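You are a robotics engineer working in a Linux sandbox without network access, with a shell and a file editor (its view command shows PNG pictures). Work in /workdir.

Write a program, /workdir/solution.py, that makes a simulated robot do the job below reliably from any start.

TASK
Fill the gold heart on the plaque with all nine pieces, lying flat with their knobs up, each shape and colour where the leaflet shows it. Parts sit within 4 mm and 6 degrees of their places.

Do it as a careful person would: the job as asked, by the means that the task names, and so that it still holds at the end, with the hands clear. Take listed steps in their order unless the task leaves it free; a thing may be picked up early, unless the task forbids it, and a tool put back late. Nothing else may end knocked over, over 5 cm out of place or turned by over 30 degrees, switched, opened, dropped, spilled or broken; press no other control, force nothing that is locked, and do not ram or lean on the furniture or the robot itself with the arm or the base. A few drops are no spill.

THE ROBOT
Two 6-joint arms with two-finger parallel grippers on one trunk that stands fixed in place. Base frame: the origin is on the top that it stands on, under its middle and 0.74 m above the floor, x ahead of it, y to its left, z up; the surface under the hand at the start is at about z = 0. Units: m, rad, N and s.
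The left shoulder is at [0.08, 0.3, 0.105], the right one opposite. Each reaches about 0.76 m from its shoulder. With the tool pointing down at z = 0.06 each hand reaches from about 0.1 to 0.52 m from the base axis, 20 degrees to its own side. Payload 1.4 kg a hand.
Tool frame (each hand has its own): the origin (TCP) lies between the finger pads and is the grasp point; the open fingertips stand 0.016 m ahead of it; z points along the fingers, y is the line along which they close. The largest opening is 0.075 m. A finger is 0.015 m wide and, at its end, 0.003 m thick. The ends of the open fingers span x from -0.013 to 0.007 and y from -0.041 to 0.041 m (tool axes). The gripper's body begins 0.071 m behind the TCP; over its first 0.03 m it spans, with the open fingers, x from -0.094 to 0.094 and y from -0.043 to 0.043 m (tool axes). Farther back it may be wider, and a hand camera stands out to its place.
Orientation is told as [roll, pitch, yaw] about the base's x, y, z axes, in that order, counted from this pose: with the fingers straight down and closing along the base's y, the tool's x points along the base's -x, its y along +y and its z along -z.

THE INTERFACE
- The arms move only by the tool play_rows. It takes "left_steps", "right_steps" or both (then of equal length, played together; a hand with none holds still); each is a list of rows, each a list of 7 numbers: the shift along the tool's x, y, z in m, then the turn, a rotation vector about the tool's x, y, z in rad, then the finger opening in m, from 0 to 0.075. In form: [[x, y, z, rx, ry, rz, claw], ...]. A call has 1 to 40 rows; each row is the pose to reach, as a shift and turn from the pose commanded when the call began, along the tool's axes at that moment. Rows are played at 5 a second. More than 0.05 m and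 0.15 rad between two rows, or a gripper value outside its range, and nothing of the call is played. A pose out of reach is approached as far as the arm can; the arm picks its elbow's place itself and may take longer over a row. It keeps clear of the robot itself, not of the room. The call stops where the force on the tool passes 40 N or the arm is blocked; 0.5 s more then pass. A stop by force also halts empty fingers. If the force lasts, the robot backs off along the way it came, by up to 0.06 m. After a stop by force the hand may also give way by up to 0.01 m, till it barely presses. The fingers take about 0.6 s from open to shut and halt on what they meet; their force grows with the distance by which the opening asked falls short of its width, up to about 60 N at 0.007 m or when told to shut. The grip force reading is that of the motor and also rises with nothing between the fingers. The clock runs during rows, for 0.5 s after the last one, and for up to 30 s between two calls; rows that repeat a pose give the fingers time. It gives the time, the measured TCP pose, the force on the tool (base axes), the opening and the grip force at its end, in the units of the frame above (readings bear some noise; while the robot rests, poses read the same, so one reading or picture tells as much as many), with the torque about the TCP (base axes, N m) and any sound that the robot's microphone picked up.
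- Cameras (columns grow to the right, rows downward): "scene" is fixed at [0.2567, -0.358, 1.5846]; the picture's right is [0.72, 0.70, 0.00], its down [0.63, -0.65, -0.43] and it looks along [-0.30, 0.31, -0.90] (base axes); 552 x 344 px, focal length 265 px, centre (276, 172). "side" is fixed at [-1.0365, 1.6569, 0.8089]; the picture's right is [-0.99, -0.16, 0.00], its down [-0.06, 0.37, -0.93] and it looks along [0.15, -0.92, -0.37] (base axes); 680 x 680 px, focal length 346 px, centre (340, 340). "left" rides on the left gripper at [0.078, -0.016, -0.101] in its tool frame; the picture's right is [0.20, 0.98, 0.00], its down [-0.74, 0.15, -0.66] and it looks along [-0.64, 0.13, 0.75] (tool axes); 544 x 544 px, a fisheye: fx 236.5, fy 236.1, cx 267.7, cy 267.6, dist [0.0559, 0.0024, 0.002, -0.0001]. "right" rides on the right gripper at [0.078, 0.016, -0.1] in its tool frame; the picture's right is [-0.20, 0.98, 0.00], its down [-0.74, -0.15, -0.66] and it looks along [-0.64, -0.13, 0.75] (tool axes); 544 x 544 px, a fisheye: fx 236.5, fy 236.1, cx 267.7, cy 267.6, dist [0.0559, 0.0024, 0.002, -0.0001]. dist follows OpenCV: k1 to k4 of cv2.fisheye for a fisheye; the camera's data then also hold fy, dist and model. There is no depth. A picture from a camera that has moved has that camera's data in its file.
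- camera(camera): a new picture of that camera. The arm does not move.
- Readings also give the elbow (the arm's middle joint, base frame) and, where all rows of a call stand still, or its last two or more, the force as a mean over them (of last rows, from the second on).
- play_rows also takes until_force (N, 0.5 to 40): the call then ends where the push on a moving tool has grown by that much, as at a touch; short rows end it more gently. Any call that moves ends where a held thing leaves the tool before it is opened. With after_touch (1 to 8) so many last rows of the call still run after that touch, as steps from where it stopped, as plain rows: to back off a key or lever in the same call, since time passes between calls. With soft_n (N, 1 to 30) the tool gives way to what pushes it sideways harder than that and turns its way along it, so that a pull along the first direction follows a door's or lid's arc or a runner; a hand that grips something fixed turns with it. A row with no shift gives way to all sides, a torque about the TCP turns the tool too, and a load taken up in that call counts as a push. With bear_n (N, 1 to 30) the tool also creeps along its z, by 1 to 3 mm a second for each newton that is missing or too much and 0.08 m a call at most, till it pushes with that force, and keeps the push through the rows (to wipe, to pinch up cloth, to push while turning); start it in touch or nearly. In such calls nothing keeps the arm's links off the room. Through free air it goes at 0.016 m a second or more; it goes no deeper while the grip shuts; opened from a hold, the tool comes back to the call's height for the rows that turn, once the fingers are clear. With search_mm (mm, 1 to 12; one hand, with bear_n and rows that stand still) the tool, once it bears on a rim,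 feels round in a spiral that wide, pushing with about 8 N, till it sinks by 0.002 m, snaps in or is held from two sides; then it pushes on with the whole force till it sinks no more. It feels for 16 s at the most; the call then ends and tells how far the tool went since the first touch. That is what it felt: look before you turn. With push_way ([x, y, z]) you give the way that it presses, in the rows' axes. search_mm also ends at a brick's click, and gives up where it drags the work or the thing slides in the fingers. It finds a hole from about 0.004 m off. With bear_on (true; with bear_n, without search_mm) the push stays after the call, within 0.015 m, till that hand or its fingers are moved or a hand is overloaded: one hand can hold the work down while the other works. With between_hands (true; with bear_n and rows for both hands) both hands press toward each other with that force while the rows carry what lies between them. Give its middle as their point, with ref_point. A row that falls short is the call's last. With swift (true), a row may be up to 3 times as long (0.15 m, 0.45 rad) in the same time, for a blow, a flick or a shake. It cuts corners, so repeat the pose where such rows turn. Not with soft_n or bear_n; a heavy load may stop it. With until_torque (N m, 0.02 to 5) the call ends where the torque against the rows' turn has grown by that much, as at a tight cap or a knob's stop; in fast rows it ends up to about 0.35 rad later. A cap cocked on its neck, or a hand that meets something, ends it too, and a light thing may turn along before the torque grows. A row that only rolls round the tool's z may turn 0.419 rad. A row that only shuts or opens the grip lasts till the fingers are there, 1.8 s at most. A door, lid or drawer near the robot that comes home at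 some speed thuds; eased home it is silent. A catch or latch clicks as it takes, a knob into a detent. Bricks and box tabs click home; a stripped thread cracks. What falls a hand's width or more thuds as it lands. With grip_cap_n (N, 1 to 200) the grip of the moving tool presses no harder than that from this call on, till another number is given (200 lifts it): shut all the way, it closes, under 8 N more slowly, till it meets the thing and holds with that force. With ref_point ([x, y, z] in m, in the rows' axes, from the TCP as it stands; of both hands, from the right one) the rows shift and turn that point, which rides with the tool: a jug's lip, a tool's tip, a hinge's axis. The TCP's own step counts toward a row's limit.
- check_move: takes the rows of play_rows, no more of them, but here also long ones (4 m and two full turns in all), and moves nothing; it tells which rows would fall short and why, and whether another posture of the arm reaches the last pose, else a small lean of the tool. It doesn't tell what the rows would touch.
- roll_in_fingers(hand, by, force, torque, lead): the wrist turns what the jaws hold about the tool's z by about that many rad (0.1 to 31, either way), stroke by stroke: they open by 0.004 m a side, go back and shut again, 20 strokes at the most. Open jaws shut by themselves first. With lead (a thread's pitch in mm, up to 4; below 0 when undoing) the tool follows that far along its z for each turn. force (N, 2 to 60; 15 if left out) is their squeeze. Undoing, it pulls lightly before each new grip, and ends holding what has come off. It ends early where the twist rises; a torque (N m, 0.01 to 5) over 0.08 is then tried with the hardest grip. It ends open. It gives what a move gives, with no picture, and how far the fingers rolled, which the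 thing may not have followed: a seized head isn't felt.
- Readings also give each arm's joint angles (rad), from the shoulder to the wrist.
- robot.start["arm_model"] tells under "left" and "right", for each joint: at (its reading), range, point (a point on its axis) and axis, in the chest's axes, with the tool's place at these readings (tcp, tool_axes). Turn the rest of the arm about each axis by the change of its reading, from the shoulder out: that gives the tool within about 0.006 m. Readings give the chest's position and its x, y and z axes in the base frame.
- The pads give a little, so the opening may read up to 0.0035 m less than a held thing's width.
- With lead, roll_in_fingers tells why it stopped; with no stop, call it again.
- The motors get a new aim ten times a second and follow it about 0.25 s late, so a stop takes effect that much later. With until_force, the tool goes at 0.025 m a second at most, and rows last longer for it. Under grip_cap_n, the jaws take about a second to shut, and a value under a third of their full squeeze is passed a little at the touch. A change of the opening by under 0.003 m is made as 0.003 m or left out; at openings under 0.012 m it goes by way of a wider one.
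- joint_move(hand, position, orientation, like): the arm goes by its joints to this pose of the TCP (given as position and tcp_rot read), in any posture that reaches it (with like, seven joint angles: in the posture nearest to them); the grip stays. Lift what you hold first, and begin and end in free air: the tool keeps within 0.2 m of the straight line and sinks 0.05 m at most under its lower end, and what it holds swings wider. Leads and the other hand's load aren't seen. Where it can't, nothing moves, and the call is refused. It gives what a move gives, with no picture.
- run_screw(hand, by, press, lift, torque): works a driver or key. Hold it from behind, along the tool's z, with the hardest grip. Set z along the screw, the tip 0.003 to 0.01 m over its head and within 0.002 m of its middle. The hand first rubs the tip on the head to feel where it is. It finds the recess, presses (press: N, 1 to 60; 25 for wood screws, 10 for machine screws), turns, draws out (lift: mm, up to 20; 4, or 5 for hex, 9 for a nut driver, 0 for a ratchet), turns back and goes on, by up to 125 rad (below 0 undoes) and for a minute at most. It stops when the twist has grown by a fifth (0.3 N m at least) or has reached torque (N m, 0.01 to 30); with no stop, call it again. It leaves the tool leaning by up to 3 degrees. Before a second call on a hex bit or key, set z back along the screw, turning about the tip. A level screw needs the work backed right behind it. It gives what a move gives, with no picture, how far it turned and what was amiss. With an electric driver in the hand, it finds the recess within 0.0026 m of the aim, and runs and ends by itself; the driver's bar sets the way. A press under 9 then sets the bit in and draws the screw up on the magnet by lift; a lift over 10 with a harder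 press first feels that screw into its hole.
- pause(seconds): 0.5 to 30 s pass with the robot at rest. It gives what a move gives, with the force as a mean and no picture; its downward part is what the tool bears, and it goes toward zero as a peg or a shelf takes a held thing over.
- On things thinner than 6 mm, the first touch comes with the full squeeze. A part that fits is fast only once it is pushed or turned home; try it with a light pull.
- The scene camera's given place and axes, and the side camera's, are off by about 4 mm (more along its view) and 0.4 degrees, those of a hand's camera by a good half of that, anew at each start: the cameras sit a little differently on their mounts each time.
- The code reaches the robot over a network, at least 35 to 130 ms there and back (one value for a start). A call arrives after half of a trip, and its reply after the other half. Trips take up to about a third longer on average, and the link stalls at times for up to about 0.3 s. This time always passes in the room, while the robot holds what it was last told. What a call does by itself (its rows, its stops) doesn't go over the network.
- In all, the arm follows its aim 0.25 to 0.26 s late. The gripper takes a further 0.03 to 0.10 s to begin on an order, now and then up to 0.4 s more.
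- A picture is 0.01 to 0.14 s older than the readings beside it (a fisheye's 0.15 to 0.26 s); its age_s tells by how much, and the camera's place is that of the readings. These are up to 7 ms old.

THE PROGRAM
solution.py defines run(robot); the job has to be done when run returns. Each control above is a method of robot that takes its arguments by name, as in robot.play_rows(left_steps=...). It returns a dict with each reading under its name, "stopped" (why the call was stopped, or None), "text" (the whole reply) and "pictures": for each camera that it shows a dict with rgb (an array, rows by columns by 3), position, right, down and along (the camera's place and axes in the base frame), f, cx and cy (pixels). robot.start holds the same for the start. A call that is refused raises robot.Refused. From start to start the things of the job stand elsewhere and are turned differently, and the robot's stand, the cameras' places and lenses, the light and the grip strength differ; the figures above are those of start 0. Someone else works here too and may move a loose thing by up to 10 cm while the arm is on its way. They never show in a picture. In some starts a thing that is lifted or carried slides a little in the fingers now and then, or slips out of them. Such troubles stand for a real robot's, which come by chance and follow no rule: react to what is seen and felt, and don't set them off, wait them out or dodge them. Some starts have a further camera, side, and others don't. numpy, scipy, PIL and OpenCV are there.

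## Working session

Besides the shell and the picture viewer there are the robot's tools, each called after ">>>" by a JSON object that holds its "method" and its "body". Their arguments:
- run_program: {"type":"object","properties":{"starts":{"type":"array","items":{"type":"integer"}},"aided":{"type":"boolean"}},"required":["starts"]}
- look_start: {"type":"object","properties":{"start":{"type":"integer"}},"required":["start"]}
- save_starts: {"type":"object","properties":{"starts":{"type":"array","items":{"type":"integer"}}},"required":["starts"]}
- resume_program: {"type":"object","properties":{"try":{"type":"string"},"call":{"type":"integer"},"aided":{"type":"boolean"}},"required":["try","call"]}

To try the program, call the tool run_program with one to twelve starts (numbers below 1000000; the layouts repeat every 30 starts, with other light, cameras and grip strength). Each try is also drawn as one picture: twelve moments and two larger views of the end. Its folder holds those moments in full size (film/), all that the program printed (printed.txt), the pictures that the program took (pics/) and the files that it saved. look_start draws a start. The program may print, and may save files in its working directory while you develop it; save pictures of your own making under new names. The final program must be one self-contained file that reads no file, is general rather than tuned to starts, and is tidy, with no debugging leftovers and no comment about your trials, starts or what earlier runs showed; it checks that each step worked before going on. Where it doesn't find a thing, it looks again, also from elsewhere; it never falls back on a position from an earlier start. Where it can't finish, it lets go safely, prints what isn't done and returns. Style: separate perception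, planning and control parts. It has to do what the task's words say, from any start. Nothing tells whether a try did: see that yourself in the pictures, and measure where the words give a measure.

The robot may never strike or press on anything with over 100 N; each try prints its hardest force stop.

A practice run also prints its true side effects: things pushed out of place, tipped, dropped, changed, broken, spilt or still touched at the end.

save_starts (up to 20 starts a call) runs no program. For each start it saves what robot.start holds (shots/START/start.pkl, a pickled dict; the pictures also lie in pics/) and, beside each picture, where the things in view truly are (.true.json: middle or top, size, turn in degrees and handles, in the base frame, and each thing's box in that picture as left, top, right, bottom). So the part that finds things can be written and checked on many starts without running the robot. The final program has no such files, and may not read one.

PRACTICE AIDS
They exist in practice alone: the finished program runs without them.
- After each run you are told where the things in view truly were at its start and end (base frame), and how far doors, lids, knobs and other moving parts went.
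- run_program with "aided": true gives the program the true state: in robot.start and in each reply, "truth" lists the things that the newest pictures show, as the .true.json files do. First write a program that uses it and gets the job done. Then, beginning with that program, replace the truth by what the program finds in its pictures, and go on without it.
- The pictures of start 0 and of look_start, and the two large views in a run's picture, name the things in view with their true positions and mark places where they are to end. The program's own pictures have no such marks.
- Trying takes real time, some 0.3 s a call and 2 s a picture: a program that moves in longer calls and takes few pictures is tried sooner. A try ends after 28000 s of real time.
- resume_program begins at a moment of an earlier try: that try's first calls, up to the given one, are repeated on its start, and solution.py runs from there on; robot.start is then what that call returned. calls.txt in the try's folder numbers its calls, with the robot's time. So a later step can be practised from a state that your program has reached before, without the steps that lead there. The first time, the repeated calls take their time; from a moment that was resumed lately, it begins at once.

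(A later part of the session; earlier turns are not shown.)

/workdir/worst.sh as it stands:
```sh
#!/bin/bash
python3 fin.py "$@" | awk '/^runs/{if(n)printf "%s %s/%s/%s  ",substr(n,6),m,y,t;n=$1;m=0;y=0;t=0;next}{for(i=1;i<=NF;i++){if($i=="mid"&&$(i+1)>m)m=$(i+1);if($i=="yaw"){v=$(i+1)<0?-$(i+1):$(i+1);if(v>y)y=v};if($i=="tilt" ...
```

```bash
cd /workdir && ./worst.sh 024; grep -h -A4 "TURN" runs/024_start15*/notes.txt | cut -c1-170 | head -40; cat src/p2_perception.py
```

```text
024_start150 2.0/2.0/0  024_start151 2.1/1.0/0  024_start152 2.3/1/0
[183 p66 406s] TURN red quarter left 1.0 [-632.  -362.1 -685.2  371.5  354.1   29.2] 0.15
[186 p66 419s] pinched 7.2
[193 p67 437s] ===== red quarter left spot None cost 0.59
[195 p68 443s] pick change [-1.1 -1.6  0.9  0.   0.  10.1] 1.0 0.93
[197 p69 448s] grasp miss [-1.4  1.2 -1.4] 1.0 0.69
--
[233 p80 538s] TURN blue quarter right 0.96 [ 781.8   30.5 -622.8  487.3 -169.4   27.4] 0.45
[236 p80 552s] pinched 7.2
[243 p81 572s] ===== blue quarter right spot [298.1 -34.7] cost 6.21
[245 p82 577s] pick change [-1.3 -0.2 -0.9  0.   0.  -8.5] 1.0 0.93
[247 p83 581s] grasp miss [-2.3  0.5  0.8] 1.0 0.62
--
[298 p99 699s] TURN pink wedge left 0.98 [ 531.   774.  -344.8  451.   258.6   23.8] 0.3
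[301 p99 710s] pinched 6.8
[308 p100 727s] ===== pink wedge left spot None cost 0.69
[310 p101 729s] pick change [ -1.5   0.8  -1.4   0.    0.  -13.5] 0.99 0.86
[312 p102 733s] grasp miss [-0.6 -2.  -2.8] 0.93 0.64
--
[242 p91 509s] TURN pink wedge left 0.98 [ 766.4 -535.8 -354.4  474.9  355.9   23.3] 0.45
[245 p91 519s] pinched 7.0
[252 p92 536s] ===== pink wedge left spot None cost 0.64
[254 p93 541s] pick change [-0.3  1.   0.2  0.   0.  14.6] 0.99 0.86
[256 p94 544s] grasp miss [-1.5 -0.5 -2.9] 1.0 0.77
# ======================================================================================
# Perception
# ======================================================================================

Fit = namedtuple('Fit', 'pose quality seen')
Marks = namedtuple('Marks', 'view points pixels normals weights counted')
AGAINST_SHADE = 0.25
NEARLY_LEVEL = 0.06
WORKSPACE = np.array([(0.05, -0.62), (0.64, 0.66)])
AHEAD = WORKSPACE.mean(0)
LOOSELY = (0.02, 0.02, 0.012, 0.08, 0.08, 0.3)
LEVEL = (0.02, 0.02, 0.012, 0.012, 0.012, 0.3)
RESTING = (0.02, 0.02, 0.001, 0.015, 0.015, 0.3)
CLOSELY = (0.004, 0.004, 0.004, 0.04, 0.04, 0.06)
HELD_FAST = (0.002, 0.0004, 0.001, 0.006, 0.015, 0.05)
HELD_LOOSELY = (0.005, 0.0004, 0.005, 0.006, 0.2, 0.2)


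def chroma(pixels):
    logs = np.log(np.maximum(pixels, 0) + 0.09)
    return logs[..., ::2] - logs[..., 1:2]


def off_colour(ratios, colour):
    """How far these log ratios lie from a colour's range."""
    offset, span = ratios - colour[..., 0, :], colour[..., 1, :] - colour[..., 0, :]
    along = np.clip((offset * span).sum(-1) / (span * span).sum(-1), 0, 1)
    return norm(offset - along[..., None] * span)


def mat_colour(picture):
    """The colour of the mat, which is the bluest of the pale things under the hand."""
    pixels = picture['rgb'][30:230, 110:440].reshape(-1, 3).astype(np.float32)
    ratios = chroma(pixels)
    pale = (np.abs(ratios - (-0.05, 0.02)) < 0.2).all(1) & (pixels.max(1) < 250) & (pixels.min(1) > 80)
    if pale.sum() < 1500:
        return None
    blueness = ratios[pale, 1] - ratios[pale, 0]
    return np.median(pixels[pale][blueness > np.percentile(blueness, 90) - 0.1], 0)


class View:
    """A picture of a hand camera, balanced on the mat's colour, with the hand itself masked."""

    def __init__(self, picture, grey, tool, mount, opening):
        self.image = (picture['rgb'] / grey).astype(np.float32)
        self.chroma = chroma(cv2.GaussianBlur(self.image, (0, 0), 1.0))
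        self.focal, self.centre = np.array([picture['f'], picture['fy']]), np.array([picture['cx'], picture['cy']])
        self.distortion = np.r_[picture['dist'][::-1], 1.0]
        self.tool, self.opening, self.camera = tool, opening, tool @ mount
        self.to_camera = inv(self.camera)
        self.hidden = np.ones(self.image.shape[:2], np.uint8)
        rows, columns = self.hidden.shape
        cv2.circle(self.hidden[3:-3, 3:-3], (columns // 2 - 3, rows // 2 - 3), int(0.505 * rows), 0, -1)
        fingers = [finger_corners(opening, side) for side in (-1, 1)]
        parts = [np.r_[a, b] for sections in fingers for a, b in zip(sections, sections[1:])]
        body = np.array(list(product((-0.09, 0.012), (-0.052, 0.052), (-0.06, -0.16))))
        self.hidden = self.hiding(apply(tool, points) for points in parts + [body]).hidden
        self._likeness = {}

    def hiding(self, bodies):
        """The same view with these convex bodies masked too."""
        view = copy(self)
        view.hidden = self.hidden.copy()
        for points in bodies:
            hull = cv2.convexHull(np.round(self.project(points)).astype(np.int32))
            cv2.fillConvexPoly(view.hidden, hull, 1)
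            cv2.polylines(view.hidden, [hull], True, 1, 3)
        return view

    def relative_to(self, frame):
        """The same view for points that are given in that frame."""
        view = copy(self)
        view.camera, view.to_camera = inv(frame) @ self.camera, self.to_camera @ frame
        return view

    def project(self, points):
        local = points @ self.to_camera[:3, :3].T + self.to_camera[:3, 3]
        radius = np.maximum(np.hypot(local[..., 0], local[..., 1]), 1e-9)
        angle = np.minimum(np.arctan2(radius, local[..., 2]), 1.6)
        scale = angle * np.polyval(self.distortion, angle ** 2) / radius
        return local[..., :2] * scale[..., None] * self.focal + self.centre

    def ray(self, pixel):
        offset = (pixel - self.centre) / self.focal
        radius = angle = max(norm(offset), 1e-9)
        for _ in range(8):
            angle = radius / np.polyval(self.distortion, angle ** 2)
        return self.camera[:3, :3] @ np.r_[offset * np.sin(angle) / radius, np.cos(angle)]

    @staticmethod
    def sample(image, pixels, outside=0):
        pixels = pixels.astype(np.float32)
        flat = pixels.ndim == 2
        pixels = pixels[None] if flat else pixels
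        values = cv2.remap(image, pixels[..., 0], pixels[..., 1], cv2.INTER_LINEAR, borderValue=outside)
        return values[0] if flat else values

    def likeness(self, colour):
        """Per pixel, from -0.5 to 0.5, how much it has that colour; 0 where it is masked."""
        if colour not in self._likeness:
            width = 0.11 if colour == 'mat' else 0.19
            value = 1 / (1 + (off_colour(self.chroma, COLOURS[colour]) / width) ** 6) - 0.5
            self._likeness[colour] = value.astype(np.float32)
        return self._likeness[colour] * (1 - self.hidden)

    def shows(self, points):
        """For each point, whether it is not masked."""
        return self.sample(self.hidden, self.project(points), 1) == 0

    def across(self, points, tangents, outward):
        """Pixels of edge points, with the unit vectors that cross the edge outward in the picture."""
        pixels = self.project(points)
        along = self.project(points + 1e-4 * tangents) - pixels
        normals = along[:, ::-1] * (1, -1) / np.maximum(norm(along), 1e-12)[:, None]
        flipped = ((self.project(points + 1e-4 * outward) - pixels) * normals).sum(1) < 0
        return pixels, np.where(flipped[:, None], -normals, normals)

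    def profiles(self, pixels, normals, steps):
        """Lines across an edge: their pixels, the colours before and after each step, and the change at it."""
        grid = pixels[:, None] + steps[:, None] * normals[:, None]
        along = (normals[:, ::-1] * (1, -1))[:, None]
        colours = sum(self.sample(self.image, grid + k * along) for k in (-1.2, 0, 1.2)) / 3
        change = colours[:, 7:-5] - colours[:, 5:-7] + 0.7 * (colours[:, 8:-4] - colours[:, 4:-8])
        return grid, colours[:, 1:-11], colours[:, 11:-1], change


def best_peaks(strength, merit, steps):
    """For each profile, the place and merit of its best peak of strength."""
    peak = np.zeros(strength.shape, bool)
    peak[:, 1:-1] = (strength[:, 1:-1] >= strength[:, :-2]) & (strength[:, 1:-1] > strength[:, 2:])
    merit = merit * peak
    rows, best = np.arange(len(merit)), np.clip(merit.argmax(1), 1, len(steps) - 2)
    before, top, after = (strength[rows, best + k] for k in (-1, 0, 1))
    nudge = 0.25 * (before - after) / np.minimum(before - 2 * top + after, -1e-6)
    return steps[best] + np.clip(nudge, -0.25, 0.25), merit[rows, best]


def trace(view, edges, placed, reach, clear, creases=True):
    """Looks for each edge point within `reach` pixels of where the pose puts it.

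    Where a wall stands `clear` of other things, the outline is taken from the change of hue, which
    shading doesn't disturb, and the wall's upper edge is a second mark. Elsewhere that edge is the only one.
    """
    rotation, feet = placed[:3, :3], edges.points - edges.drop[:, None] * Z
    tops, normals = view.across(apply(placed, edges.points), np.cross(Z, edges.normals) @ rotation.T,
                                edges.normals @ rotation.T)
    wall = ((view.project(apply(placed, feet)) - tops) * normals).sum(1)
    clear = np.broadcast_to(clear, wall.shape)
    index = np.r_[np.arange(len(wall)), np.flatnonzero(clear & (wall > max(3, reach)) & creases)]
    first, wall, clear, normals = np.arange(len(index)) < len(wall), wall[index], clear[index], normals[index]
    points = np.where((first & clear & (wall > 0))[:, None], feet[index], edges.points[index])
    pixels, steps = view.project(apply(placed, points)), np.arange(-reach - 3, reach + 3.01, 0.5)
    grid, inner, outer, change = view.profiles(pixels, normals, steps)
    free = view.sample(view.hidden, grid, 1) == 0
    alike, beyond = np.exp(-0.5 * (off_colour(chroma(np.array([inner, outer])), edges.colour[index, None]) / 0.12) ** 2)
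    own = (inner * alike[..., None] ** 4).sum(1, keepdims=True) + 1e-9
    whole, hue = norm(change), norm(np.cross(change, own)) / norm(own)
    by_hue = first & clear & (wall > -0.5) & (wall < reach + 2)
    strength = np.where(by_hue[:, None], 1.6 * hue, whole)
    contrast = strength / (norm(inner) + 0.3)
    merit = np.minimum(contrast, 0.25) * (contrast > 0.05) * free[:, 6:-6] * free[:, 2:-10]
    merit *= alike * np.exp(-0.5 * (steps[6:-6] / reach) ** 2)
    merit *= 1 - 0.9 * beyond * (first & clear)[:, None]
    into_shade = np.where((wall[:, None] < 1.5) | (change.sum(2) < 0), 1, AGAINST_SHADE)
    merit *= np.where(clear[:, None], first[:, None] | (hue < 0.25 * whole), into_shade)
    offsets, merit = best_peaks(strength, merit, steps[6:-6])
    weights = (merit > 0.015) * np.where(~first | ~clear & (wall > 0.2) & (wall < 2.5), 0.3, 1.0)
    middle = len(steps) // 2
    return Marks(view, points, pixels + offsets[:, None] * normals, normals, weights,
                 first & free[:, middle] & free[:, middle - 4])


def misses_of(traces, placed):
    return np.concatenate([((marks.view.project(apply(placed, marks.points)) - marks.pixels) * marks.normals).sum(-1)
                           for marks in traces], -1)


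def align(traces, placed, prior, spread, noise, frame=np.eye(4)):
    """Moves a pose till its points lie on the marks. `spread` is the prior's doubt along the axes of a frame on it."""
    stiffness, back = 1 / np.square(spread), inv(frame)
    nudges = frame @ np.array([np.eye(4)] + [twist(1e-5 * e) for e in np.eye(6)]) @ back
    weights = np.concatenate([marks.weights for marks in traces])
    for step in range(4):
        misses = misses_of(traces, placed @ nudges)
        slope = (misses[1:] - misses[0]) / 1e-5
        scale = max(0.5, noise / (3 + step))
        weighted = slope * weights / (1 + (misses[0] / scale) ** 2) ** 2 / scale ** 2
        pull = weighted @ misses[0] + stiffness * untwist(back @ inv(prior) @ placed @ frame)
        placed = placed @ frame @ twist(-np.linalg.solve(weighted @ slope.T + np.diag(stiffness), pull)) @ back
    return placed


def hit_counts(traces, placed, tolerance=0.8):
    """How many of the marks that should show lie on the model, and how many should show."""
    weights, counted = joined([(marks.weights, marks.counted) for marks in traces])
    return ((np.abs(misses_of(traces, placed)) < tolerance) & (weights > 0) & counted).sum(), max(counted.sum(), 1)


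def refine(views, piece, guess, spread, reaches, clear=True, frame=np.eye(4)):
    """Fits a piece to the pictures, given a guess that is `spread` uncertain."""
    placed = guess
    for reach in reaches:
        plates = [trace(view.hiding([apply(placed, KNOB)]), piece.edges, placed, reach, clear) for view in views]
        knobs = [trace(view, KNOB_EDGES, placed, reach, True, False) for view in views]
        placed = align(plates + knobs, placed, guess, spread, reach, frame)
    hits, shown = hit_counts(plates, placed, 0.8 if np.all(clear) else 1.2)
    return Fit(placed, hits / shown, hits / len(piece.edges.points) / len(views))


def match(view, thing, plane, reach, step, yaws):
    """The score and pose of the best match of the thing's colour patch within `reach` on a plane."""
    inner = int(thing.radius / step) + 4
    outer = inner + int(reach / step)
    axis = np.arange(-outer, outer + 1) * step
    grid = np.stack(np.broadcast_arrays(axis, axis[:, None], 0.7 * PLATE), -1)
    top = view.sample(view.likeness(thing.colour), view.project(grid @ plane[:3, :3].T + plane[:3, 3]))
    best = (-1.0, plane)
    for yaw in yaws:
        kernel = np.zeros((2 * inner + 1,) * 2, np.float32)
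        for points, sign in ((thing.inside, 1), (thing.outside, -1)):
            cells = np.round(points @ turn(2, yaw)[:2, :2].T / step).astype(int) + inner
            np.add.at(kernel, (cells[:, 1], cells[:, 0]), sign / len(points))
        _, score, _, cell = cv2.minMaxLoc(cv2.matchTemplate(top, kernel, cv2.TM_CCORR))
        if score > best[0]:
            best = (score, plane @ planar(*((np.array(cell) + inner - outer) * step), 0, yaw))
    return best


def all_yaws(thing, step=0.13):
    period = 2 * np.pi / thing.symmetry
    return np.linspace(0, period, int(period / step), endpoint=False)


def plaque_edges(placed_pieces):
    """The plaque's edges, less the stretches of the rim that pieces (posed in its frame) lie against."""
    keep = np.ones(len(PLAQUE.edges.points), bool)
    for piece, placed in placed_pieces.items():
        keep &= piece.distance(apply(inv(placed), PLAQUE.edges.points)) > 0.006
    return Edges(*(column[keep] for column in PLAQUE.edges))


def find_plaque(view, expected, contents):
    """The plaque's pose: near where it is expected, else anywhere in the picture."""
    def searches():
        if expected is not None:
            yield expected
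            yield match(view, PLAQUE, expected, 0.03, 0.002, (-0.08, 0, 0.08))[1]
        yield match(view, PLAQUE, shift(*AHEAD, FLOOR), 0.36, 0.004, all_yaws(PLAQUE, 0.1))[1]

    edges = plaque_edges(contents)
    for guess in searches():
        placed, masked = guess, view.hiding(apply(guess @ content, KNOB) for content in contents.values())
        for reach in (12, 8, 5, 3, 2):
            traces = [trace(masked, edges, placed, reach, False)]
            placed = align(traces, placed, guess, LOOSELY, reach)
        hits, shown = hit_counts(traces, placed)
        if hits > max(0.6 * shown, 0.25 * len(edges.points)) and tilt_of(placed) < 0.2:
            return placed
    return None


def knob_shows(view, piece, placed):
    """Whether bare wood, not the piece's colour or the mat, shows where the knob's top should be."""
    top = apply(placed, KNOB[KNOB[:, 2] > PLATE] * (0.55, 0.55, 1))
    free = view.shows(top)
    if free.sum() < 4:
        return True
    seen = view.sample(view.chroma, view.project(top))[free]
    wood = off_colour(seen, COLOURS['wood'])
    return ((wood < off_colour(seen, COLOURS[piece.colour])) & (wood < 0.3)).mean() > 0.6


def knob_hits(view, placed):
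    """The share of the knob's outline that shows where the pose puts it."""
    hits, shown = hit_counts([trace(view, KNOB_EDGES, placed, 2, True, False)], placed)
    return hits / shown


def above_table(view, piece, placed):
    """A measured pose, drawn toward the camera if it reaches into the table."""
    sight = view.camera[:3, 3] - placed[:3, 3]
    return shift(*sight / sight[2] * max(-apply(placed, piece.body)[:, 2].min(), 0)) @ placed


def patch_agreement(view, piece, placed):
    """From -1 to 1, how well the piece's colour fills its outline in the picture and ends there."""
    view = view.hiding([apply(placed, KNOB)])
    inside = at_height(np.r_[piece.inside, 0.6 * piece.inside], PLATE)
    groups = [apply(placed, points) for points in (inside, at_height(piece.outside, 0), at_height(piece.outside, PLATE))]
    filled, low, high = (view.sample(view.likeness(piece.colour), view.project(points)) > 0 for points in groups)
    within, around = view.shows(groups[0]), view.shows(groups[1]) & view.shows(groups[2])
    return filled[within].mean() - (low & high)[around].mean() if within.any() and around.any() else -1.0


def patches(view, piece, plaque):
    """Places where patches of the piece's colour and of about its size lie, with the height of what is under them."""
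    count, _, stats, centres = cv2.connectedComponentsWithStats((view.likeness(piece.colour) > 0).astype(np.uint8))
    for area, centre in zip(stats[1:count, cv2.CC_STAT_AREA], centres[1:count]):
        ray = view.ray(centre)
        if area < 40 or ray[2] > -0.45:
            continue
        for height in (FLOOR + PLATE / 2, MAT_TOP):
            distance = (height + PLATE - view.camera[2, 3]) / ray[2]
            point = view.camera[:3, 3] + distance * ray
            if plaque is not None and np.abs(apply(inv(plaque), point[None])[0, :2]).max() < PLAQUE_HALF:
                break
        share = area * (distance / view.focal[0]) ** 2 / -ray[2] / piece.area
        if 0.25 < share < 4 and (WORKSPACE[0] < point[:2]).all() and (point[:2] < WORKSPACE[1]).all():
            yield shift(point[0], point[1], height)


def refit(view, scene, piece, guess, spread, reaches):
    """Fits a piece that lies among the things of the scene."""
    if scene.plaque is None or scene.plaque_gap(guess[None, :3, 3])[0] > 0.02:
        return refine([view], piece, guess, spread, reaches)
    on_plaque = inv(scene.plaque) @ guess
    clear = scene.clear_walls(piece, levelled(on_plaque, 0) if on_plaque[2, 3] < RIM else on_plaque)
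    knobs = [apply(scene.plaque @ placed, KNOB) for other, placed in scene.seated.items() if other is not piece]
    return refine([view.hiding(knobs)], piece, guess, spread, reaches, clear)


def find_piece(view, scene, piece, expected=None):
    """The fit of a piece that lies knob up, level or leaning: where expected, else anywhere in the picture."""
    def fits(guesses, share, spread=LOOSELY):
        rough = [refit(view, scene, piece, guess, spread, (7, 5, 3)) for guess in guesses]
        fine = [refit(view, scene, piece, fit.pose, spread, (3, 2)) for fit in rough if fit.quality > 0.4]
        fine = [fit._replace(quality=fit.quality * patch_agreement(masked, piece, fit.pose)) for fit in fine]
        return [fit for fit in fine if fit.quality > least_quality(fit.pose) and fit.seen > share
                and -0.012 < fit.pose[2, 3] < 0.05 and knob_shows(view, piece, fit.pose)]

    def least_quality(placed):
        return 0.9 if any(norm(theirs[:2, 3] - placed[:2, 3]) < (0.02 if other in scene.seated else 0.035)
                          for other, theirs in namesakes.items()) else 0.62

    def leaning(spot):
        planes = [spot @ turn(2, way) @ turn(0, lean) @ turn(2, -way) for lean in (0.25, 0.5, 0.8)
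                  for way in np.arange(8) * np.pi / 4]
        matches = sorted((match(masked, piece, plane, 0.02, 0.002, all_yaws(piece)) for plane in planes),
                         key=lambda m: -m[0])
        return [placed for _, placed in matches[:6]]

    def near(guess, share):
        return fits([levelled(guess, guess[2, 3])], share, LEVEL) + fits([guess], share)

    namesakes = {other: theirs for other, theirs in scene.others(piece).items() if other.colour == piece.colour}
    masked = view.hiding(apply(theirs, other.body) for other, theirs in namesakes.items() if other in scene.seated)
    found = near(expected, 0.4) if expected is not None else []
    if not any(fit.quality > 0.85 and knob_hits(view, fit.pose) > 0.6 for fit in found):
        for spot in patches(masked, piece, scene.plaque):
            score, guess = match(masked, piece, spot, 0.025, 0.0015, all_yaws(piece))
            if score > 0.35:
                level = near(guess, 0.55)
                found += level if any(fit.quality > 0.85 for fit in level) else level + fits(leaning(spot), 0.62)
    best = max(found, key=lambda fit: fit.quality + 0.3 * knob_hits(view, fit.pose) - 0.35 * tilt_of(fit.pose), default=None)
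    return best and best._replace(pose=above_table(view, piece, best.pose))


def find_overturned(view, scene, piece):
    """The fit of a piece that rests on its knob and one side, or None."""
    def bare(placed):
        return (view.sample(view.likeness(piece.colour), view.project(apply(placed, KNOB * (1, 1, 0)))) > 0).all()

    view = view.hiding(apply(theirs, other.body) for other, theirs in scene.others(piece).items()
                       if other.colour == piece.colour)
    rests = (turn(2, np.arange(36) * np.pi / 18)[:, None] @ piece.overturned()).reshape(-1, 4, 4)
    middles, fits = apply(rests, PLATE / 2 * Z[None])[:, 0], []
    for spot in patches(view, piece, scene.plaque):
        sight = view.camera[:3, 3] - spot[:3, 3] - PLATE * Z
        offsets = (middles[:, 2:] - PLATE) * sight / sight[2] - middles + PLATE * Z
        guesses = sorted(spot @ shift(*offsets.T) @ rests, key=lambda guess: -patch_agreement(view, piece, guess))
        fits += [refine([view], piece, guess, RESTING, (7, 5, 3, 2), frame=pose(guess[:3, :3].T, 0))
                 for guess in guesses[:12]]
    fits = [fit for fit in fits if fit.quality > 0.85 and fit.seen > 0.55 and bare(fit.pose)]
    return max(fits, key=lambda fit: fit.quality * patch_agreement(view, piece, fit.pose), default=None)


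def between_pads(grip):
    """The nearest grip that has the knob flat between the pads, and in it a frame on the knob with y along theirs."""
    axis = grip[:3, 2] * (1, 0, 1) / np.hypot(grip[0, 2], grip[2, 2])
    frame = pose(np.c_[np.cross(Y, axis), Y, axis], apply(grip, 0.7 * KNOB_TOP * Z[None])[0] * (1, 0, 1))
    local = shift(0, 0, 0.7 * KNOB_TOP) @ turn(2, yaw_of(inv(grip) @ frame))
    return frame @ inv(local), local


def find_held(view, piece, grip):
    """The fit of the piece that hangs in the fingers, or None. Of like fits, the one nearest to that grip wins."""
    grip, frame = between_pads(grip)
    expected, yaws = view.tool @ grip, np.arange(-5, 6) * 0.1

    def guesses():
        yield expected, HELD_FAST
        yield expected @ turn(2, yaw_of(inv(expected) @ match(view, piece, expected, 0.003, 0.0015, yaws)[1])), HELD_FAST
        for pitch in (0, -0.25, 0.25, -0.5, 0.5):
            matched = match(view, piece, expected @ frame @ turn(1, pitch) @ inv(frame), 0.012, 0.0015, yaws)[1]
            yield view.tool @ between_pads(inv(view.tool) @ matched)[0], HELD_LOOSELY

    best, best_merit = None, 0.0
    for guess, spread in guesses():
        fit = refine([view], piece, guess, spread, (6, 4, 3, 2, 2), frame=between_pads(inv(view.tool) @ guess)[1])
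        change = inv(expected @ frame) @ fit.pose @ frame
        merit = fit.quality + 0.3 * knob_hits(view, fit.pose) - 0.7 * tilt_of(change) - 30 * norm(change[:3, 3])
        if fit.seen > 0.3 and fit.quality > 0.65 and merit > best_merit:
            best, best_merit = fit, merit
        if best and best.quality > 0.88 and spread is HELD_FAST:
            break
    return best


def outline_shift(view, piece, before, after):
    """By how many pixels the outline that shows lies elsewhere for the second pose."""
    marks = trace(view, piece.edges, before, 2, True, False)
    change = misses_of([marks], after) - misses_of([marks], before)
    return norm(change[marks.counted]) / np.sqrt(max(marks.counted.sum(), 1))


def in_plain_view(view, piece, placed):
    sight = placed[:3, 3] - view.camera[:3, 3]
    return norm(sight) < 0.3 and sight[2] < -0.6 * norm(sight) and view.shows(apply(placed, piece.body * 1.2)).mean() > 0.95


def at_rest(placed):
    """A measured pose, set level if it is nearly so."""
    return levelled(placed, placed[2, 3]) if tilt_of(placed) <= NEARLY_LEVEL else placed


def find_mat(views):
    """The middle of the mat, which lies square to the robot, or None."""
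    step = 0.004
    xs, ys = np.arange(0.0, 0.72, step), np.arange(-0.66, 0.72, step)
    grid = np.stack(np.broadcast_arrays(xs, ys[:, None], MAT_TOP), -1)
    top = np.zeros(grid.shape[:2], np.float32)
    for view in views:
        steep = norm(grid[..., :2] - view.camera[:2, 3]) < 1.8 * view.camera[2, 3]
        top += steep * view.sample(view.likeness('mat'), view.project(grid))
    size = np.round(2 * MAT_HALF[::-1] / step).astype(int)
    scores = cv2.matchTemplate(np.sign(top) + 0.3, np.ones(size, np.float32), cv2.TM_CCORR)
    _, score, _, cell = cv2.minMaxLoc(scores)
    return np.array([xs[cell[0]], ys[cell[1]]]) + MAT_HALF - step / 2 if score > 0.3 * size.prod() else None


def find_fingers(view):
    """How far the open fingers stand from where the view's mount puts them, in the tool frame."""
    points, tangents, outward = [], [], []
    t = np.linspace(0.15, 0.85, 6)[:, None]
    for side in (-1, 1):
        corners = finger_corners(view.opening, side)
        runs = [(corners[k, c], corners[k + 1, c], way * side * Y) for k in range(3) for c, way in ((1, 1), (3, -1))]
        for start, end, way in runs + [(0.7 * corners[0, 0] + 0.3 * corners[0, 1], corners[0, 1], Z)]:
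            points.append(start + t * (end - start))
            tangents += [(end - start) / norm(end - start)] * len(t)
            outward += [way] * len(t)
    points, rotation, placed = np.concatenate(points), view.tool[:3, :3], view.tool
    for reach in (12, 8, 5, 3, 2):
        pixels, normals = view.across(apply(placed, points), tangents @ rotation.T, outward @ rotation.T)
        steps = np.arange(-reach - 3, reach + 3.01, 0.5)
        _, inner, _, change = view.profiles(pixels, normals, steps)
        strength = change.sum(2)
        merit = strength * (inner.mean(2) < 0.65) * (off_colour(chroma(inner), COLOURS['white']) < 0.3)
        offsets, merit = best_peaks(strength, merit, steps[6:-6])
        marks = Marks(view, points, pixels + offsets[:, None] * normals, normals, merit > 0.15, merit > -np.inf)
        placed = align([marks], placed, view.tool, (0.004,) * 3 + (1e-4,) * 3, reach)
    hits, shown = hit_counts([marks], placed)
    return untwist(inv(view.tool) @ placed)[:3] if hits > 0.55 * shown else None


def update_plaque(scene, view):
    """Gives the plaque's pose as this view has it, or None."""
    plaque = find_plaque(view, scene.plaque, scene.seated)
    if plaque is not None:
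        scene.plaque = levelled(plaque, FLOOR)
    return plaque


def update_loose(scene, view, pieces):
    """Notes the pieces that show, and forgets those that are no longer where they were."""
    for piece in pieces:
        if piece not in scene.seated:
            known = piece in scene.loose
            near = known and in_plain_view(view, piece, scene.loose[piece])
            fit = find_piece(view, scene, piece, scene.loose[piece] if near else None)
            if fit and (near or not known or fit.quality > 0.85 and in_plain_view(view, piece, fit.pose)):
                scene.loose[piece] = at_rest(fit.pose)
            elif near:
                scene.forget(piece)


def measure_in_heart(views, scene, piece):
    """The fit of a seated piece in several views, all relative to the plaque."""
    knobs = [apply(placed, KNOB) for other, placed in scene.seated.items() if other is not piece]
    views, placed = [view.hiding(knobs) for view in views], scene.seated[piece]
    clear = scene.clear_walls(piece, placed)
    fits = [refine(views, piece, placed, LOOSELY, reaches, clear) for reaches in ((4, 3, 2, 2), (9, 7, 5, 3, 2, 2))]
    return max(fits, key=lambda fit: fit.seen)
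```

>>> {"method": "run_program", "body": {"starts": [153,154,155,156,157,158,159,160], "aided": true}}

```text
start 153: the program ran to its end; ended at 570 s after 278 calls; force stops 0; side effects: none; picture: runs/025_start153/film.png
truly, at the start (base frame, m): heart plaque middle [0.289, 0.094, 0.019], turned -90.0 degrees; teal square piece middle [0.175, 0.446, 0.021], turned 145.0 degrees; orange long piece middle [0.423, -0.192, 0.021], turned 89.0 degrees; purple slanted piece middle [0.32, 0.441, 0.021], turned -63.0 degrees; red quarter piece middle [0.289, -0.087, 0.021], turned -102.0 degrees; pink quarter piece middle [0.213, 0.291, 0.021], turned 118.0 degrees; blue quarter piece middle [0.469, 0.128, 0.021], turned 174.0 degrees; green wedge piece middle [0.348, 0.243, 0.021], turned 59.0 degrees; pink wedge piece middle [0.47, -0.061, 0.021], turned -156.0 degrees; heart mosaic project board middle [0.334, 0.094, 0.005], turned -90.0 degrees; heart mosaic leaflet middle [0.619, 0.094, 0.133], turned -90.0 degrees; cardboard base middle [0.196, 0.594, 0.005], turned 107.0 degrees; desk caddy project board middle [0.322, 0.094, -0.28], turned -90.0 degrees
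truly, at the end (base frame, m): heart plaque middle [0.289, 0.094, 0.019], turned -90.0 degrees; teal square piece middle [0.247, 0.094, 0.034], turned 90.0 degrees; orange long piece middle [0.297, 0.061, 0.034], turned -90.0 degrees; purple slanted piece middle [0.298, 0.111, 0.034], turned -90.0 degrees; yellow triangle piece middle [0.28, 0.144, 0.034], turned -90.0 degrees; red quarter piece middle [0.339, 0.128, 0.034], turned -92.0 degrees; pink quarter piece middle [0.314, 0.151, 0.034], turned -90.0 degrees; blue quarter piece middle [0.314, 0.037, 0.034], turned -90.0 degrees; green wedge piece middle [0.338, 0.045, 0.034], turned -90.0 degrees; pink wedge piece middle [0.339, 0.079, 0.034], turned -90.0 degrees; cardboard base middle [0.196, 0.594, 0.005], turned 107.0 degrees; heart mosaic project board middle [0.334, 0.094, 0.005], turned -90.0 degrees; heart mosaic leaflet middle [0.619, 0.094, 0.133], turned -90.0 degrees
[185 p69 379s] SETBACK the fingers do not get round the knob of the blue quarter
[246 p90 505s] STOPPED inject green wedge [ 368.8 -136.8  149.1] 97.73
[248 p90 514s] SETBACK injected flip
All nine pieces lie in the heart.

start 154: the program ran to its end; ended at 665 s after 316 calls; force stops 0; side effects: none; picture: runs/025_start154/film.png
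truly, at the start (base frame, m): heart plaque middle [0.289, 0.044, 0.019], turned -90.0 degrees; teal square piece middle [0.193, 0.347, 0.021], turned -35.0 degrees; orange long piece middle [0.311, -0.303, 0.021], turned -140.0 degrees; purple slanted piece middle [0.418, 0.363, 0.021], turned -146.0 degrees; yellow triangle piece middle [0.238, -0.166, 0.021], turned -104.0 degrees; red quarter piece middle [0.454, -0.155, 0.021], turned -136.0 degrees; pink quarter piece middle [0.162, 0.228, 0.021], turned -14.0 degrees; blue quarter piece middle [0.454, 0.127, 0.021], turned -137.0 degrees; green wedge piece middle [0.429, 0.262, 0.021], turned 79.0 degrees; pink wedge piece middle [0.463, 0.022, 0.021], turned -61.0 degrees; heart mosaic project board middle [0.334, 0.044, 0.005], turned -90.0 degrees; heart mosaic leaflet middle [0.623, 0.105, 0.133], turned -91.0 degrees; cardboard base middle [0.206, 0.533, 0.005], turned 99.0 degrees
truly, at the end (base frame, m): heart plaque middle [0.289, 0.044, 0.019], turned -90.0 degrees; teal square piece middle [0.247, 0.044, 0.034], turned 90.0 degrees; orange long piece middle [0.297, 0.011, 0.034], turned -90.0 degrees; purple slanted piece middle [0.298, 0.061, 0.034], turned 90.0 degrees; yellow triangle piece middle [0.281, 0.095, 0.034], turned -90.0 degrees; red quarter piece middle [0.338, 0.078, 0.034], turned -90.0 degrees; pink quarter piece middle [0.315, 0.102, 0.034], turned -90.0 degrees; blue quarter piece middle [0.314, -0.014, 0.034], turned -91.0 degrees; green wedge piece middle [0.339, -0.009, 0.034], turned -91.0 degrees; pink wedge piece middle [0.339, 0.029, 0.034], turned -90.0 degrees; cardboard base middle [0.206, 0.533, 0.005], turned 99.0 degrees; heart mosaic project board middle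 [0.334, 0.044, 0.005], turned -90.0 degrees; heart mosaic leaflet middle [0.623, 0.105, 0.133], turned -91.0 degrees
[35 p15 108s] STOPPED inject teal square [ 364.8 -219.4  146.5] 99.64
[38 p15 121s] SETBACK injected flip
[156 p57 350s] STOPPED inject pink quarter [ 242.1 -245.9  133.4] 100.47
[158 p57 357s] SETBACK injected flip
[164 p59 375s] TURN pink quarter right 1.0 [-274.3  700.  -659.3  232.6 -233.7   30.5] 0.15
All nine pieces lie in the heart.

start 155: the program ran to its end; ended at 716 s after 317 calls; force stops 0; side effects: none; picture: runs/025_start155/film.png
truly, at the start (base frame, m): heart plaque middle [0.287, 0.058, 0.019], turned -89.0 degrees; teal square piece middle [0.232, 0.378, 0.021], turned 81.0 degrees; orange long piece middle [0.291, -0.246, 0.021], turned 115.0 degrees; purple slanted piece middle [0.377, 0.437, 0.022], turned 11.0 degrees; red quarter piece middle [0.372, -0.11, 0.021], turned -106.0 degrees; pink quarter piece middle [0.227, 0.231, 0.021], turned 5.0 degrees; blue quarter piece middle [0.458, 0.148, 0.021], turned 135.0 degrees; green wedge piece middle [0.437, 0.261, 0.021], turned 164.0 degrees; pink wedge piece middle [0.455, -0.038, 0.021], turned 161.0 degrees; heart mosaic project board middle [0.332, 0.059, 0.005], turned -89.0 degrees; cardboard base middle [0.285, 0.534, 0.005], turned 91.0 degrees; heart mosaic leaflet middle [0.628, 0.04, 0.133], turned -90.0 degrees
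truly, at the end (base frame, m): heart plaque middle [0.287, 0.058, 0.019], turned -89.0 degrees; teal square piece middle [0.245, 0.058, 0.034], turned 1.0 degrees; orange long piece middle [0.295, 0.025, 0.034], turned -89.0 degrees; purple slanted piece middle [0.295, 0.075, 0.034], turned -89.0 degrees; yellow triangle piece middle [0.278, 0.109, 0.034], turned -89.0 degrees; red quarter piece middle [0.336, 0.093, 0.034], turned -89.0 degrees; pink quarter piece middle [0.312, 0.117, 0.034], turned -89.0 degrees; blue quarter piece middle [0.312, 0.001, 0.034], turned -90.0 degrees; green wedge piece middle [0.338, 0.006, 0.034], turned -91.0 degrees; pink wedge piece middle [0.337, 0.044, 0.034], turned -89.0 degrees; cardboard base middle [0.285, 0.534, 0.005], turned 91.0 degrees; heart mosaic project board middle [0.332, 0.059, 0.005], turned -89.0 degrees
[62 p25 157s] STOPPED inject orange long piece [287.2 335.4 149.3] 103.64
[65 p25 170s] SETBACK injected flip
[131 p50 295s] STOPPED inject yellow triangle [ 385.4 -221.9  140.7] 102.13
[133 p50 305s] SETBACK injected flip
[139 p52 328s] TURN yellow triangle right 0.99 [ 676.7 -530.8 -510.2  403.2 -224.    24.5] 0.0
[151 p54 365s] TURN yellow triangle right 0.97 [ -57.6 -851.  -522.   403.9 -236.9   25.9] 0.0
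All nine pieces lie in the heart.

start 156: the program ran to its end; ended at 879 s after 395 calls; force stops 0; side effects: none; picture: runs/025_start156/film.png
truly, at the start (base frame, m): heart plaque middle [0.339, -0.006, 0.019], turned -90.0 degrees; teal square piece middle [0.23, 0.312, 0.021], turned 154.0 degrees; orange long piece middle [0.438, -0.293, 0.021], turned 172.0 degrees; purple slanted piece middle [0.481, 0.266, 0.021], turned 105.0 degrees; yellow triangle piece middle [0.267, -0.243, 0.021], turned 142.0 degrees; red quarter piece middle [0.497, -0.138, 0.021], turned -100.0 degrees; pink quarter piece middle [0.222, 0.188, 0.021], turned 90.0 degrees; blue quarter piece middle [0.494, 0.099, 0.021], turned -1.0 degrees; green wedge piece middle [0.422, 0.19, 0.021], turned 65.0 degrees; pink wedge piece middle [0.527, -0.009, 0.021], turned -71.0 degrees; cardboard base middle [0.345, 0.475, 0.005], turned 85.0 degrees; heart mosaic project board middle [0.384, -0.006, 0.005], turned -90.0 degrees; heart mosaic leaflet middle [0.675, 0.061, 0.133], turned -90.0 degrees
truly, at the end (base frame, m): heart plaque middle [0.339, -0.006, 0.019], turned -90.0 degrees; teal square piece middle [0.297, -0.006, 0.034], turned 0.0 degrees; orange long piece middle [0.348, -0.039, 0.034], turned -90.0 degrees; purple slanted piece middle [0.348, 0.011, 0.034], turned 90.0 degrees; yellow triangle piece middle [0.331, 0.044, 0.034], turned -90.0 degrees; red quarter piece middle [0.39, 0.029, 0.034], turned -92.0 degrees; pink quarter piece middle [0.364, 0.052, 0.034], turned -88.0 degrees; blue quarter piece middle [0.364, -0.064, 0.034], turned -90.0 degrees; green wedge piece middle [0.391, -0.055, 0.034], turned -90.0 degrees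; pink wedge piece middle [0.389, -0.021, 0.034], turned -90.0 degrees; cardboard base middle [0.345, 0.475, 0.005], turned 85.0 degrees; heart mosaic project board middle [0.384, -0.006, 0.005], turned -90.0 degrees
[79 p31 188s] SETBACK the purple slanted piece needs another grasp
[114 p44 258s] STOPPED inject yellow triangle [338.6 149.2 146.8] 97.61
[116 p44 266s] SETBACK injected flip
[215 p77 470s] STOPPED inject blue quarter [ 363.2 -195.8  140.6] 101.75
[217 p77 479s] SETBACK injected flip
[254 p90 554s] STOPPED inject pink wedge [ 387.7 -301.9  143. ] 99.95
[256 p90 562s] SETBACK injected flip
[261 p92 575s] TURN pink wedge right 1.0 [ 930.  -135.6 -341.7  394.  -322.4   24.2] 0.3
[309 p107 680s] STOPPED inject green wedge [ 387.7 -301.9  139. ] 99.87
[311 p107 688s] SETBACK injected flip
[317 p109 705s] SETBACK the green wedge is not where it was
[321 p111 713s] SETBACK the green wedge is not where it was
[330 p115 732s] SETBACK the fingers did not shut on the knob of the green wedge
[337 p117 744s] SETBACK the green wedge is not where it was
[341 p119 755s] SETBACK the green wedge is not where it was
[345 p121 770s] SETBACK the green wedge is not where it was
[349 p123 781s] SETBACK the green wedge is not where it was
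[353 p125 790s] TURN green wedge right 0.93 [ 939.6   -9.7 -342.2  410.5 -295.4   23.8] 0.3
All nine pieces lie in the heart.

start 157: the program ran to its end; ended at 509 s after 259 calls; force stops 0; side effects: none; picture: runs/025_start157/film.png
truly, at the start (base frame, m): heart plaque middle [0.289, 0.044, 0.019], turned -90.0 degrees; teal square piece middle [0.236, 0.373, 0.021], turned -121.0 degrees; orange long piece middle [0.328, -0.279, 0.021], turned 155.0 degrees; purple slanted piece middle [0.358, 0.427, 0.022], turned 170.0 degrees; yellow triangle piece middle [0.242, -0.149, 0.021], turned -20.0 degrees; red quarter piece middle [0.452, -0.007, 0.021], turned -156.0 degrees; pink quarter piece middle [0.16, 0.201, 0.02], turned -71.0 degrees; blue quarter piece middle [0.458, 0.263, 0.021], turned -51.0 degrees; green wedge piece middle [0.35, 0.245, 0.021], turned 175.0 degrees; pink wedge piece middle [0.347, -0.117, 0.021], turned 5.0 degrees; cardboard base middle [0.292, 0.519, 0.005], turned 90.0 degrees; heart mosaic project board middle [0.334, 0.044, 0.005], turned -90.0 degrees; heart mosaic leaflet middle [0.619, 0.044, 0.133], turned -90.0 degrees
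truly, at the end (base frame, m): heart plaque middle [0.289, 0.044, 0.019], turned -90.0 degrees; teal square piece middle [0.247, 0.044, 0.034], turned 180.0 degrees; orange long piece middle [0.297, 0.011, 0.034], turned -90.0 degrees; purple slanted piece middle [0.297, 0.061, 0.034], turned 90.0 degrees; yellow triangle piece middle [0.28, 0.094, 0.034], turned -90.0 degrees; red quarter piece middle [0.338, 0.078, 0.034], turned -91.0 degrees; pink quarter piece middle [0.314, 0.101, 0.034], turned -90.0 degrees; blue quarter piece middle [0.314, -0.014, 0.034], turned -91.0 degrees; green wedge piece middle [0.34, -0.008, 0.034], turned -91.0 degrees; pink wedge piece middle [0.339, 0.029, 0.034], turned -90.0 degrees; cardboard base middle [0.292, 0.519, 0.005], turned 90.0 degrees; heart mosaic project board middle [0.334, 0.044, 0.005], turned -90.0 degrees
[28 p13 84s] SETBACK the teal square needs another grasp
[30 p14 90s] SETBACK the teal square needs another grasp
All nine pieces lie in the heart.

start 158: the program ran to its end; ended at 830 s after 365 calls; force stops 0; side effects: none; picture: runs/025_start158/film.png
truly, at the start (base frame, m): heart plaque middle [0.339, 0.094, 0.019], turned -90.0 degrees; teal square piece middle [0.326, 0.487, 0.018], turned -53.0 degrees; orange long piece middle [0.35, -0.281, 0.021], turned -118.0 degrees; purple slanted piece middle [0.449, 0.439, 0.021], turned -76.0 degrees; yellow triangle piece middle [0.324, -0.072, 0.021], turned -10.0 degrees; red quarter piece middle [0.521, 0.028, 0.021], turned -3.0 degrees; pink quarter piece middle [0.28, 0.296, 0.021], turned -7.0 degrees; blue quarter piece middle [0.464, 0.307, 0.021], turned 81.0 degrees; green wedge piece middle [0.5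, 0.108, 0.021], turned -24.0 degrees; pink wedge piece middle [0.44, -0.089, 0.021], turned 76.0 degrees; heart mosaic project board middle [0.384, 0.094, 0.005], turned -90.0 degrees; heart mosaic leaflet middle [0.671, 0.081, 0.133], turned -90.0 degrees; cardboard base middle [0.304, 0.611, 0.005], turned 97.0 degrees; desk caddy project board middle [0.372, 0.094, -0.28], turned -90.0 degrees
truly, at the end (base frame, m): heart plaque middle [0.339, 0.094, 0.019], turned -90.0 degrees; teal square piece middle [0.297, 0.094, 0.034], turned -180.0 degrees; orange long piece middle [0.348, 0.061, 0.034], turned -90.0 degrees; purple slanted piece middle [0.348, 0.111, 0.034], turned -89.0 degrees; yellow triangle piece middle [0.331, 0.144, 0.034], turned -89.0 degrees; red quarter piece middle [0.389, 0.129, 0.034], turned -91.0 degrees; pink quarter piece middle [0.364, 0.152, 0.034], turned -89.0 degrees; blue quarter piece middle [0.364, 0.036, 0.034], turned -91.0 degrees; green wedge piece middle [0.39, 0.043, 0.034], turned -89.0 degrees; pink wedge piece middle [0.389, 0.079, 0.034], turned -89.0 degrees; cardboard base middle [0.304, 0.611, 0.005], turned 97.0 degrees; heart mosaic project board middle [0.384, 0.094, 0.005], turned -90.0 degrees
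[54 p22 134s] SETBACK the orange long piece needs another grasp
[62 p25 158s] STOPPED inject orange long piece [326.6 393.9 137.7] 98.33
[64 p25 166s] SETBACK injected flip
[182 p68 396s] STOPPED inject red quarter [473.9 393.9 147.3] 98.07
[184 p68 407s] SETBACK injected flip
[187 p69 413s] SETBACK no hand can take the red quarter
[189 p70 422s] SETBACK no hand can take the red quarter
[191 p71 431s] SETBACK no hand can take the red quarter
[193 p72 437s] SETBACK no hand can take the red quarter
[197 p74 451s] TURN red quarter left 1.0 [-582.6 -431.4 -688.8  527.8  331.6   30.9] 0.0
[242 p88 558s] STOPPED inject blue quarter [ 473.9 -163.4  137.9] 97.7
[244 p88 567s] SETBACK injected flip
[318 p113 728s] STOPPED inject green wedge [ 449.4 -189.9  145.5] 98.24
[320 p113 737s] SETBACK injected flip
All nine pieces lie in the heart.

start 159: the program ran to its end; ended at 804 s after 355 calls; force stops 0; side effects: none; picture: runs/025_start159/film.png
truly, at the start (base frame, m): heart plaque middle [0.339, -0.006, 0.019], turned -90.0 degrees; teal square piece middle [0.265, 0.386, 0.018], turned -29.0 degrees; orange long piece middle [0.419, -0.371, 0.021], turned -122.0 degrees; purple slanted piece middle [0.405, 0.33, 0.021], turned -5.0 degrees; yellow triangle piece middle [0.219, -0.196, 0.021], turned 76.0 degrees; red quarter piece middle [0.51, -0.059, 0.021], turned 126.0 degrees; pink quarter piece middle [0.281, 0.19, 0.021], turned -83.0 degrees; blue quarter piece middle [0.529, 0.129, 0.021], turned -175.0 degrees; green wedge piece middle [0.433, 0.196, 0.021], turned -81.0 degrees; pink wedge piece middle [0.392, -0.211, 0.021], turned -141.0 degrees; cardboard base middle [0.398, 0.502, 0.005], turned 91.0 degrees; heart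 mosaic project board middle [0.384, -0.006, 0.005], turned -90.0 degrees; heart mosaic leaflet middle [0.673, -0.019, 0.133], turned -91.0 degrees
truly, at the end (base frame, m): heart plaque middle [0.339, -0.006, 0.019], turned -90.0 degrees; teal square piece middle [0.297, -0.006, 0.034], turned -90.0 degrees; orange long piece middle [0.347, -0.039, 0.034], turned -90.0 degrees; purple slanted piece middle [0.347, 0.011, 0.034], turned -90.0 degrees; yellow triangle piece middle [0.33, 0.044, 0.034], turned -90.0 degrees; red quarter piece middle [0.388, 0.028, 0.034], turned -90.0 degrees; pink quarter piece middle [0.364, 0.051, 0.034], turned -90.0 degrees; blue quarter piece middle [0.365, -0.063, 0.034], turned -90.0 degrees; green wedge piece middle [0.391, -0.056, 0.034], turned -89.0 degrees; pink wedge piece middle [0.389, -0.021, 0.034], turned -90.0 degrees; cardboard base middle [0.398, 0.502, 0.005], turned 91.0 degrees; heart mosaic project board middle [0.384, -0.006, 0.005], turned -90.0 degrees
[115 p44 260s] STOPPED inject yellow triangle [441.4 297.9 131.4] 98.36
[117 p44 268s] SETBACK injected flip
[187 p68 422s] STOPPED inject red quarter [343.2 191.8 137. ] 98.06
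[189 p68 431s] SETBACK injected flip
[231 p83 527s] STOPPED inject blue quarter [ 343.2 -259.4  135.2] 97.84
[233 p83 537s] SETBACK injected flip
[239 p85 552s] TURN blue quarter right 1.0 [-183.4 -706.7 -683.3  331.6 -281.6   29.6] 0.15
[308 p108 691s] STOPPED inject green wedge [ 294.1 -259.4  138.5] 100.84
[310 p108 700s] SETBACK injected flip
[316 p110 714s] SETBACK the green wedge needs another grasp
[318 p111 720s] SETBACK the green wedge is not where it was
[322 p113 731s] TURN green wedge right 0.98 [ 726.9  596.4 -340.5  276.7 -309.3   24.3] 0.15
All nine pieces lie in the heart.

start 160: the program ran to its end; ended at 749 s after 330 calls; force stops 0; side effects: none; picture: runs/025_start160/film.png
truly, at the start (base frame, m): heart plaque middle [0.289, 0.094, 0.019], turned -90.0 degrees; teal square piece middle [0.247, 0.479, 0.02], turned -144.0 degrees; orange long piece middle [0.301, -0.213, 0.021], turned -148.0 degrees; purple slanted piece middle [0.376, 0.466, 0.021], turned 93.0 degrees; yellow triangle piece middle [0.157, -0.09, 0.019], turned -68.0 degrees; red quarter piece middle [0.467, 0.141, 0.021], turned -98.0 degrees; pink quarter piece middle [0.235, 0.323, 0.021], turned 73.0 degrees; blue quarter piece middle [0.445, 0.313, 0.021], turned -62.0 degrees; green wedge piece middle [0.349, 0.308, 0.021], turned 15.0 degrees; pink wedge piece middle [0.437, 0.009, 0.021], turned 122.0 degrees; heart mosaic project board middle [0.334, 0.094, 0.005], turned -90.0 degrees; heart mosaic leaflet middle [0.624, 0.094, 0.133], turned -91.0 degrees; cardboard base middle [0.229, 0.574, 0.005], turned 89.0 degrees; desk caddy project board middle [0.322, 0.094, -0.28], turned -90.0 degrees
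truly, at the end (base frame, m): heart plaque middle [0.289, 0.094, 0.019], turned -90.0 degrees; teal square piece middle [0.247, 0.094, 0.034], turned -90.0 degrees; orange long piece middle [0.298, 0.061, 0.034], turned -90.0 degrees; purple slanted piece middle [0.298, 0.111, 0.034], turned -90.0 degrees; yellow triangle piece middle [0.281, 0.145, 0.034], turned -90.0 degrees; red quarter piece middle [0.339, 0.128, 0.034], turned -89.0 degrees; pink quarter piece middle [0.314, 0.152, 0.034], turned -90.0 degrees; blue quarter piece middle [0.314, 0.037, 0.034], turned -90.0 degrees; green wedge piece middle [0.34, 0.042, 0.034], turned -90.0 degrees; pink wedge piece middle [0.339, 0.079, 0.034], turned -90.0 degrees; cardboard base middle [0.229, 0.574, 0.005], turned 89.0 degrees; heart mosaic project board middle [0.334, 0.094, 0.005], turned -90.0 degrees; heart mosaic leaflet middle [0.624, 0.094, 0.133], turned -91.0 degrees
[36 p16 108s] STOPPED inject teal square [ 429.9 -175.4  137.5] 99.1
[38 p16 118s] SETBACK injected flip
[99 p38 244s] STOPPED inject purple slanted piece [ 405.4 -201.9  131.7] 100.61
[101 p38 253s] SETBACK injected flip
[133 p49 325s] SETBACK the yellow triangle needs another grasp
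[253 p92 563s] SETBACK the fingers do not get round the knob of the pink wedge
[265 p96 602s] STOPPED inject pink wedge [429.9 249.2 138.2] 99.65
[267 p96 611s] SETBACK injected flip
[273 p98 626s] TURN pink wedge left 0.98 [ 211.3  912.1 -351.3  421.9  263.7   24.6] 0.0
All nine pieces lie in the heart.
```

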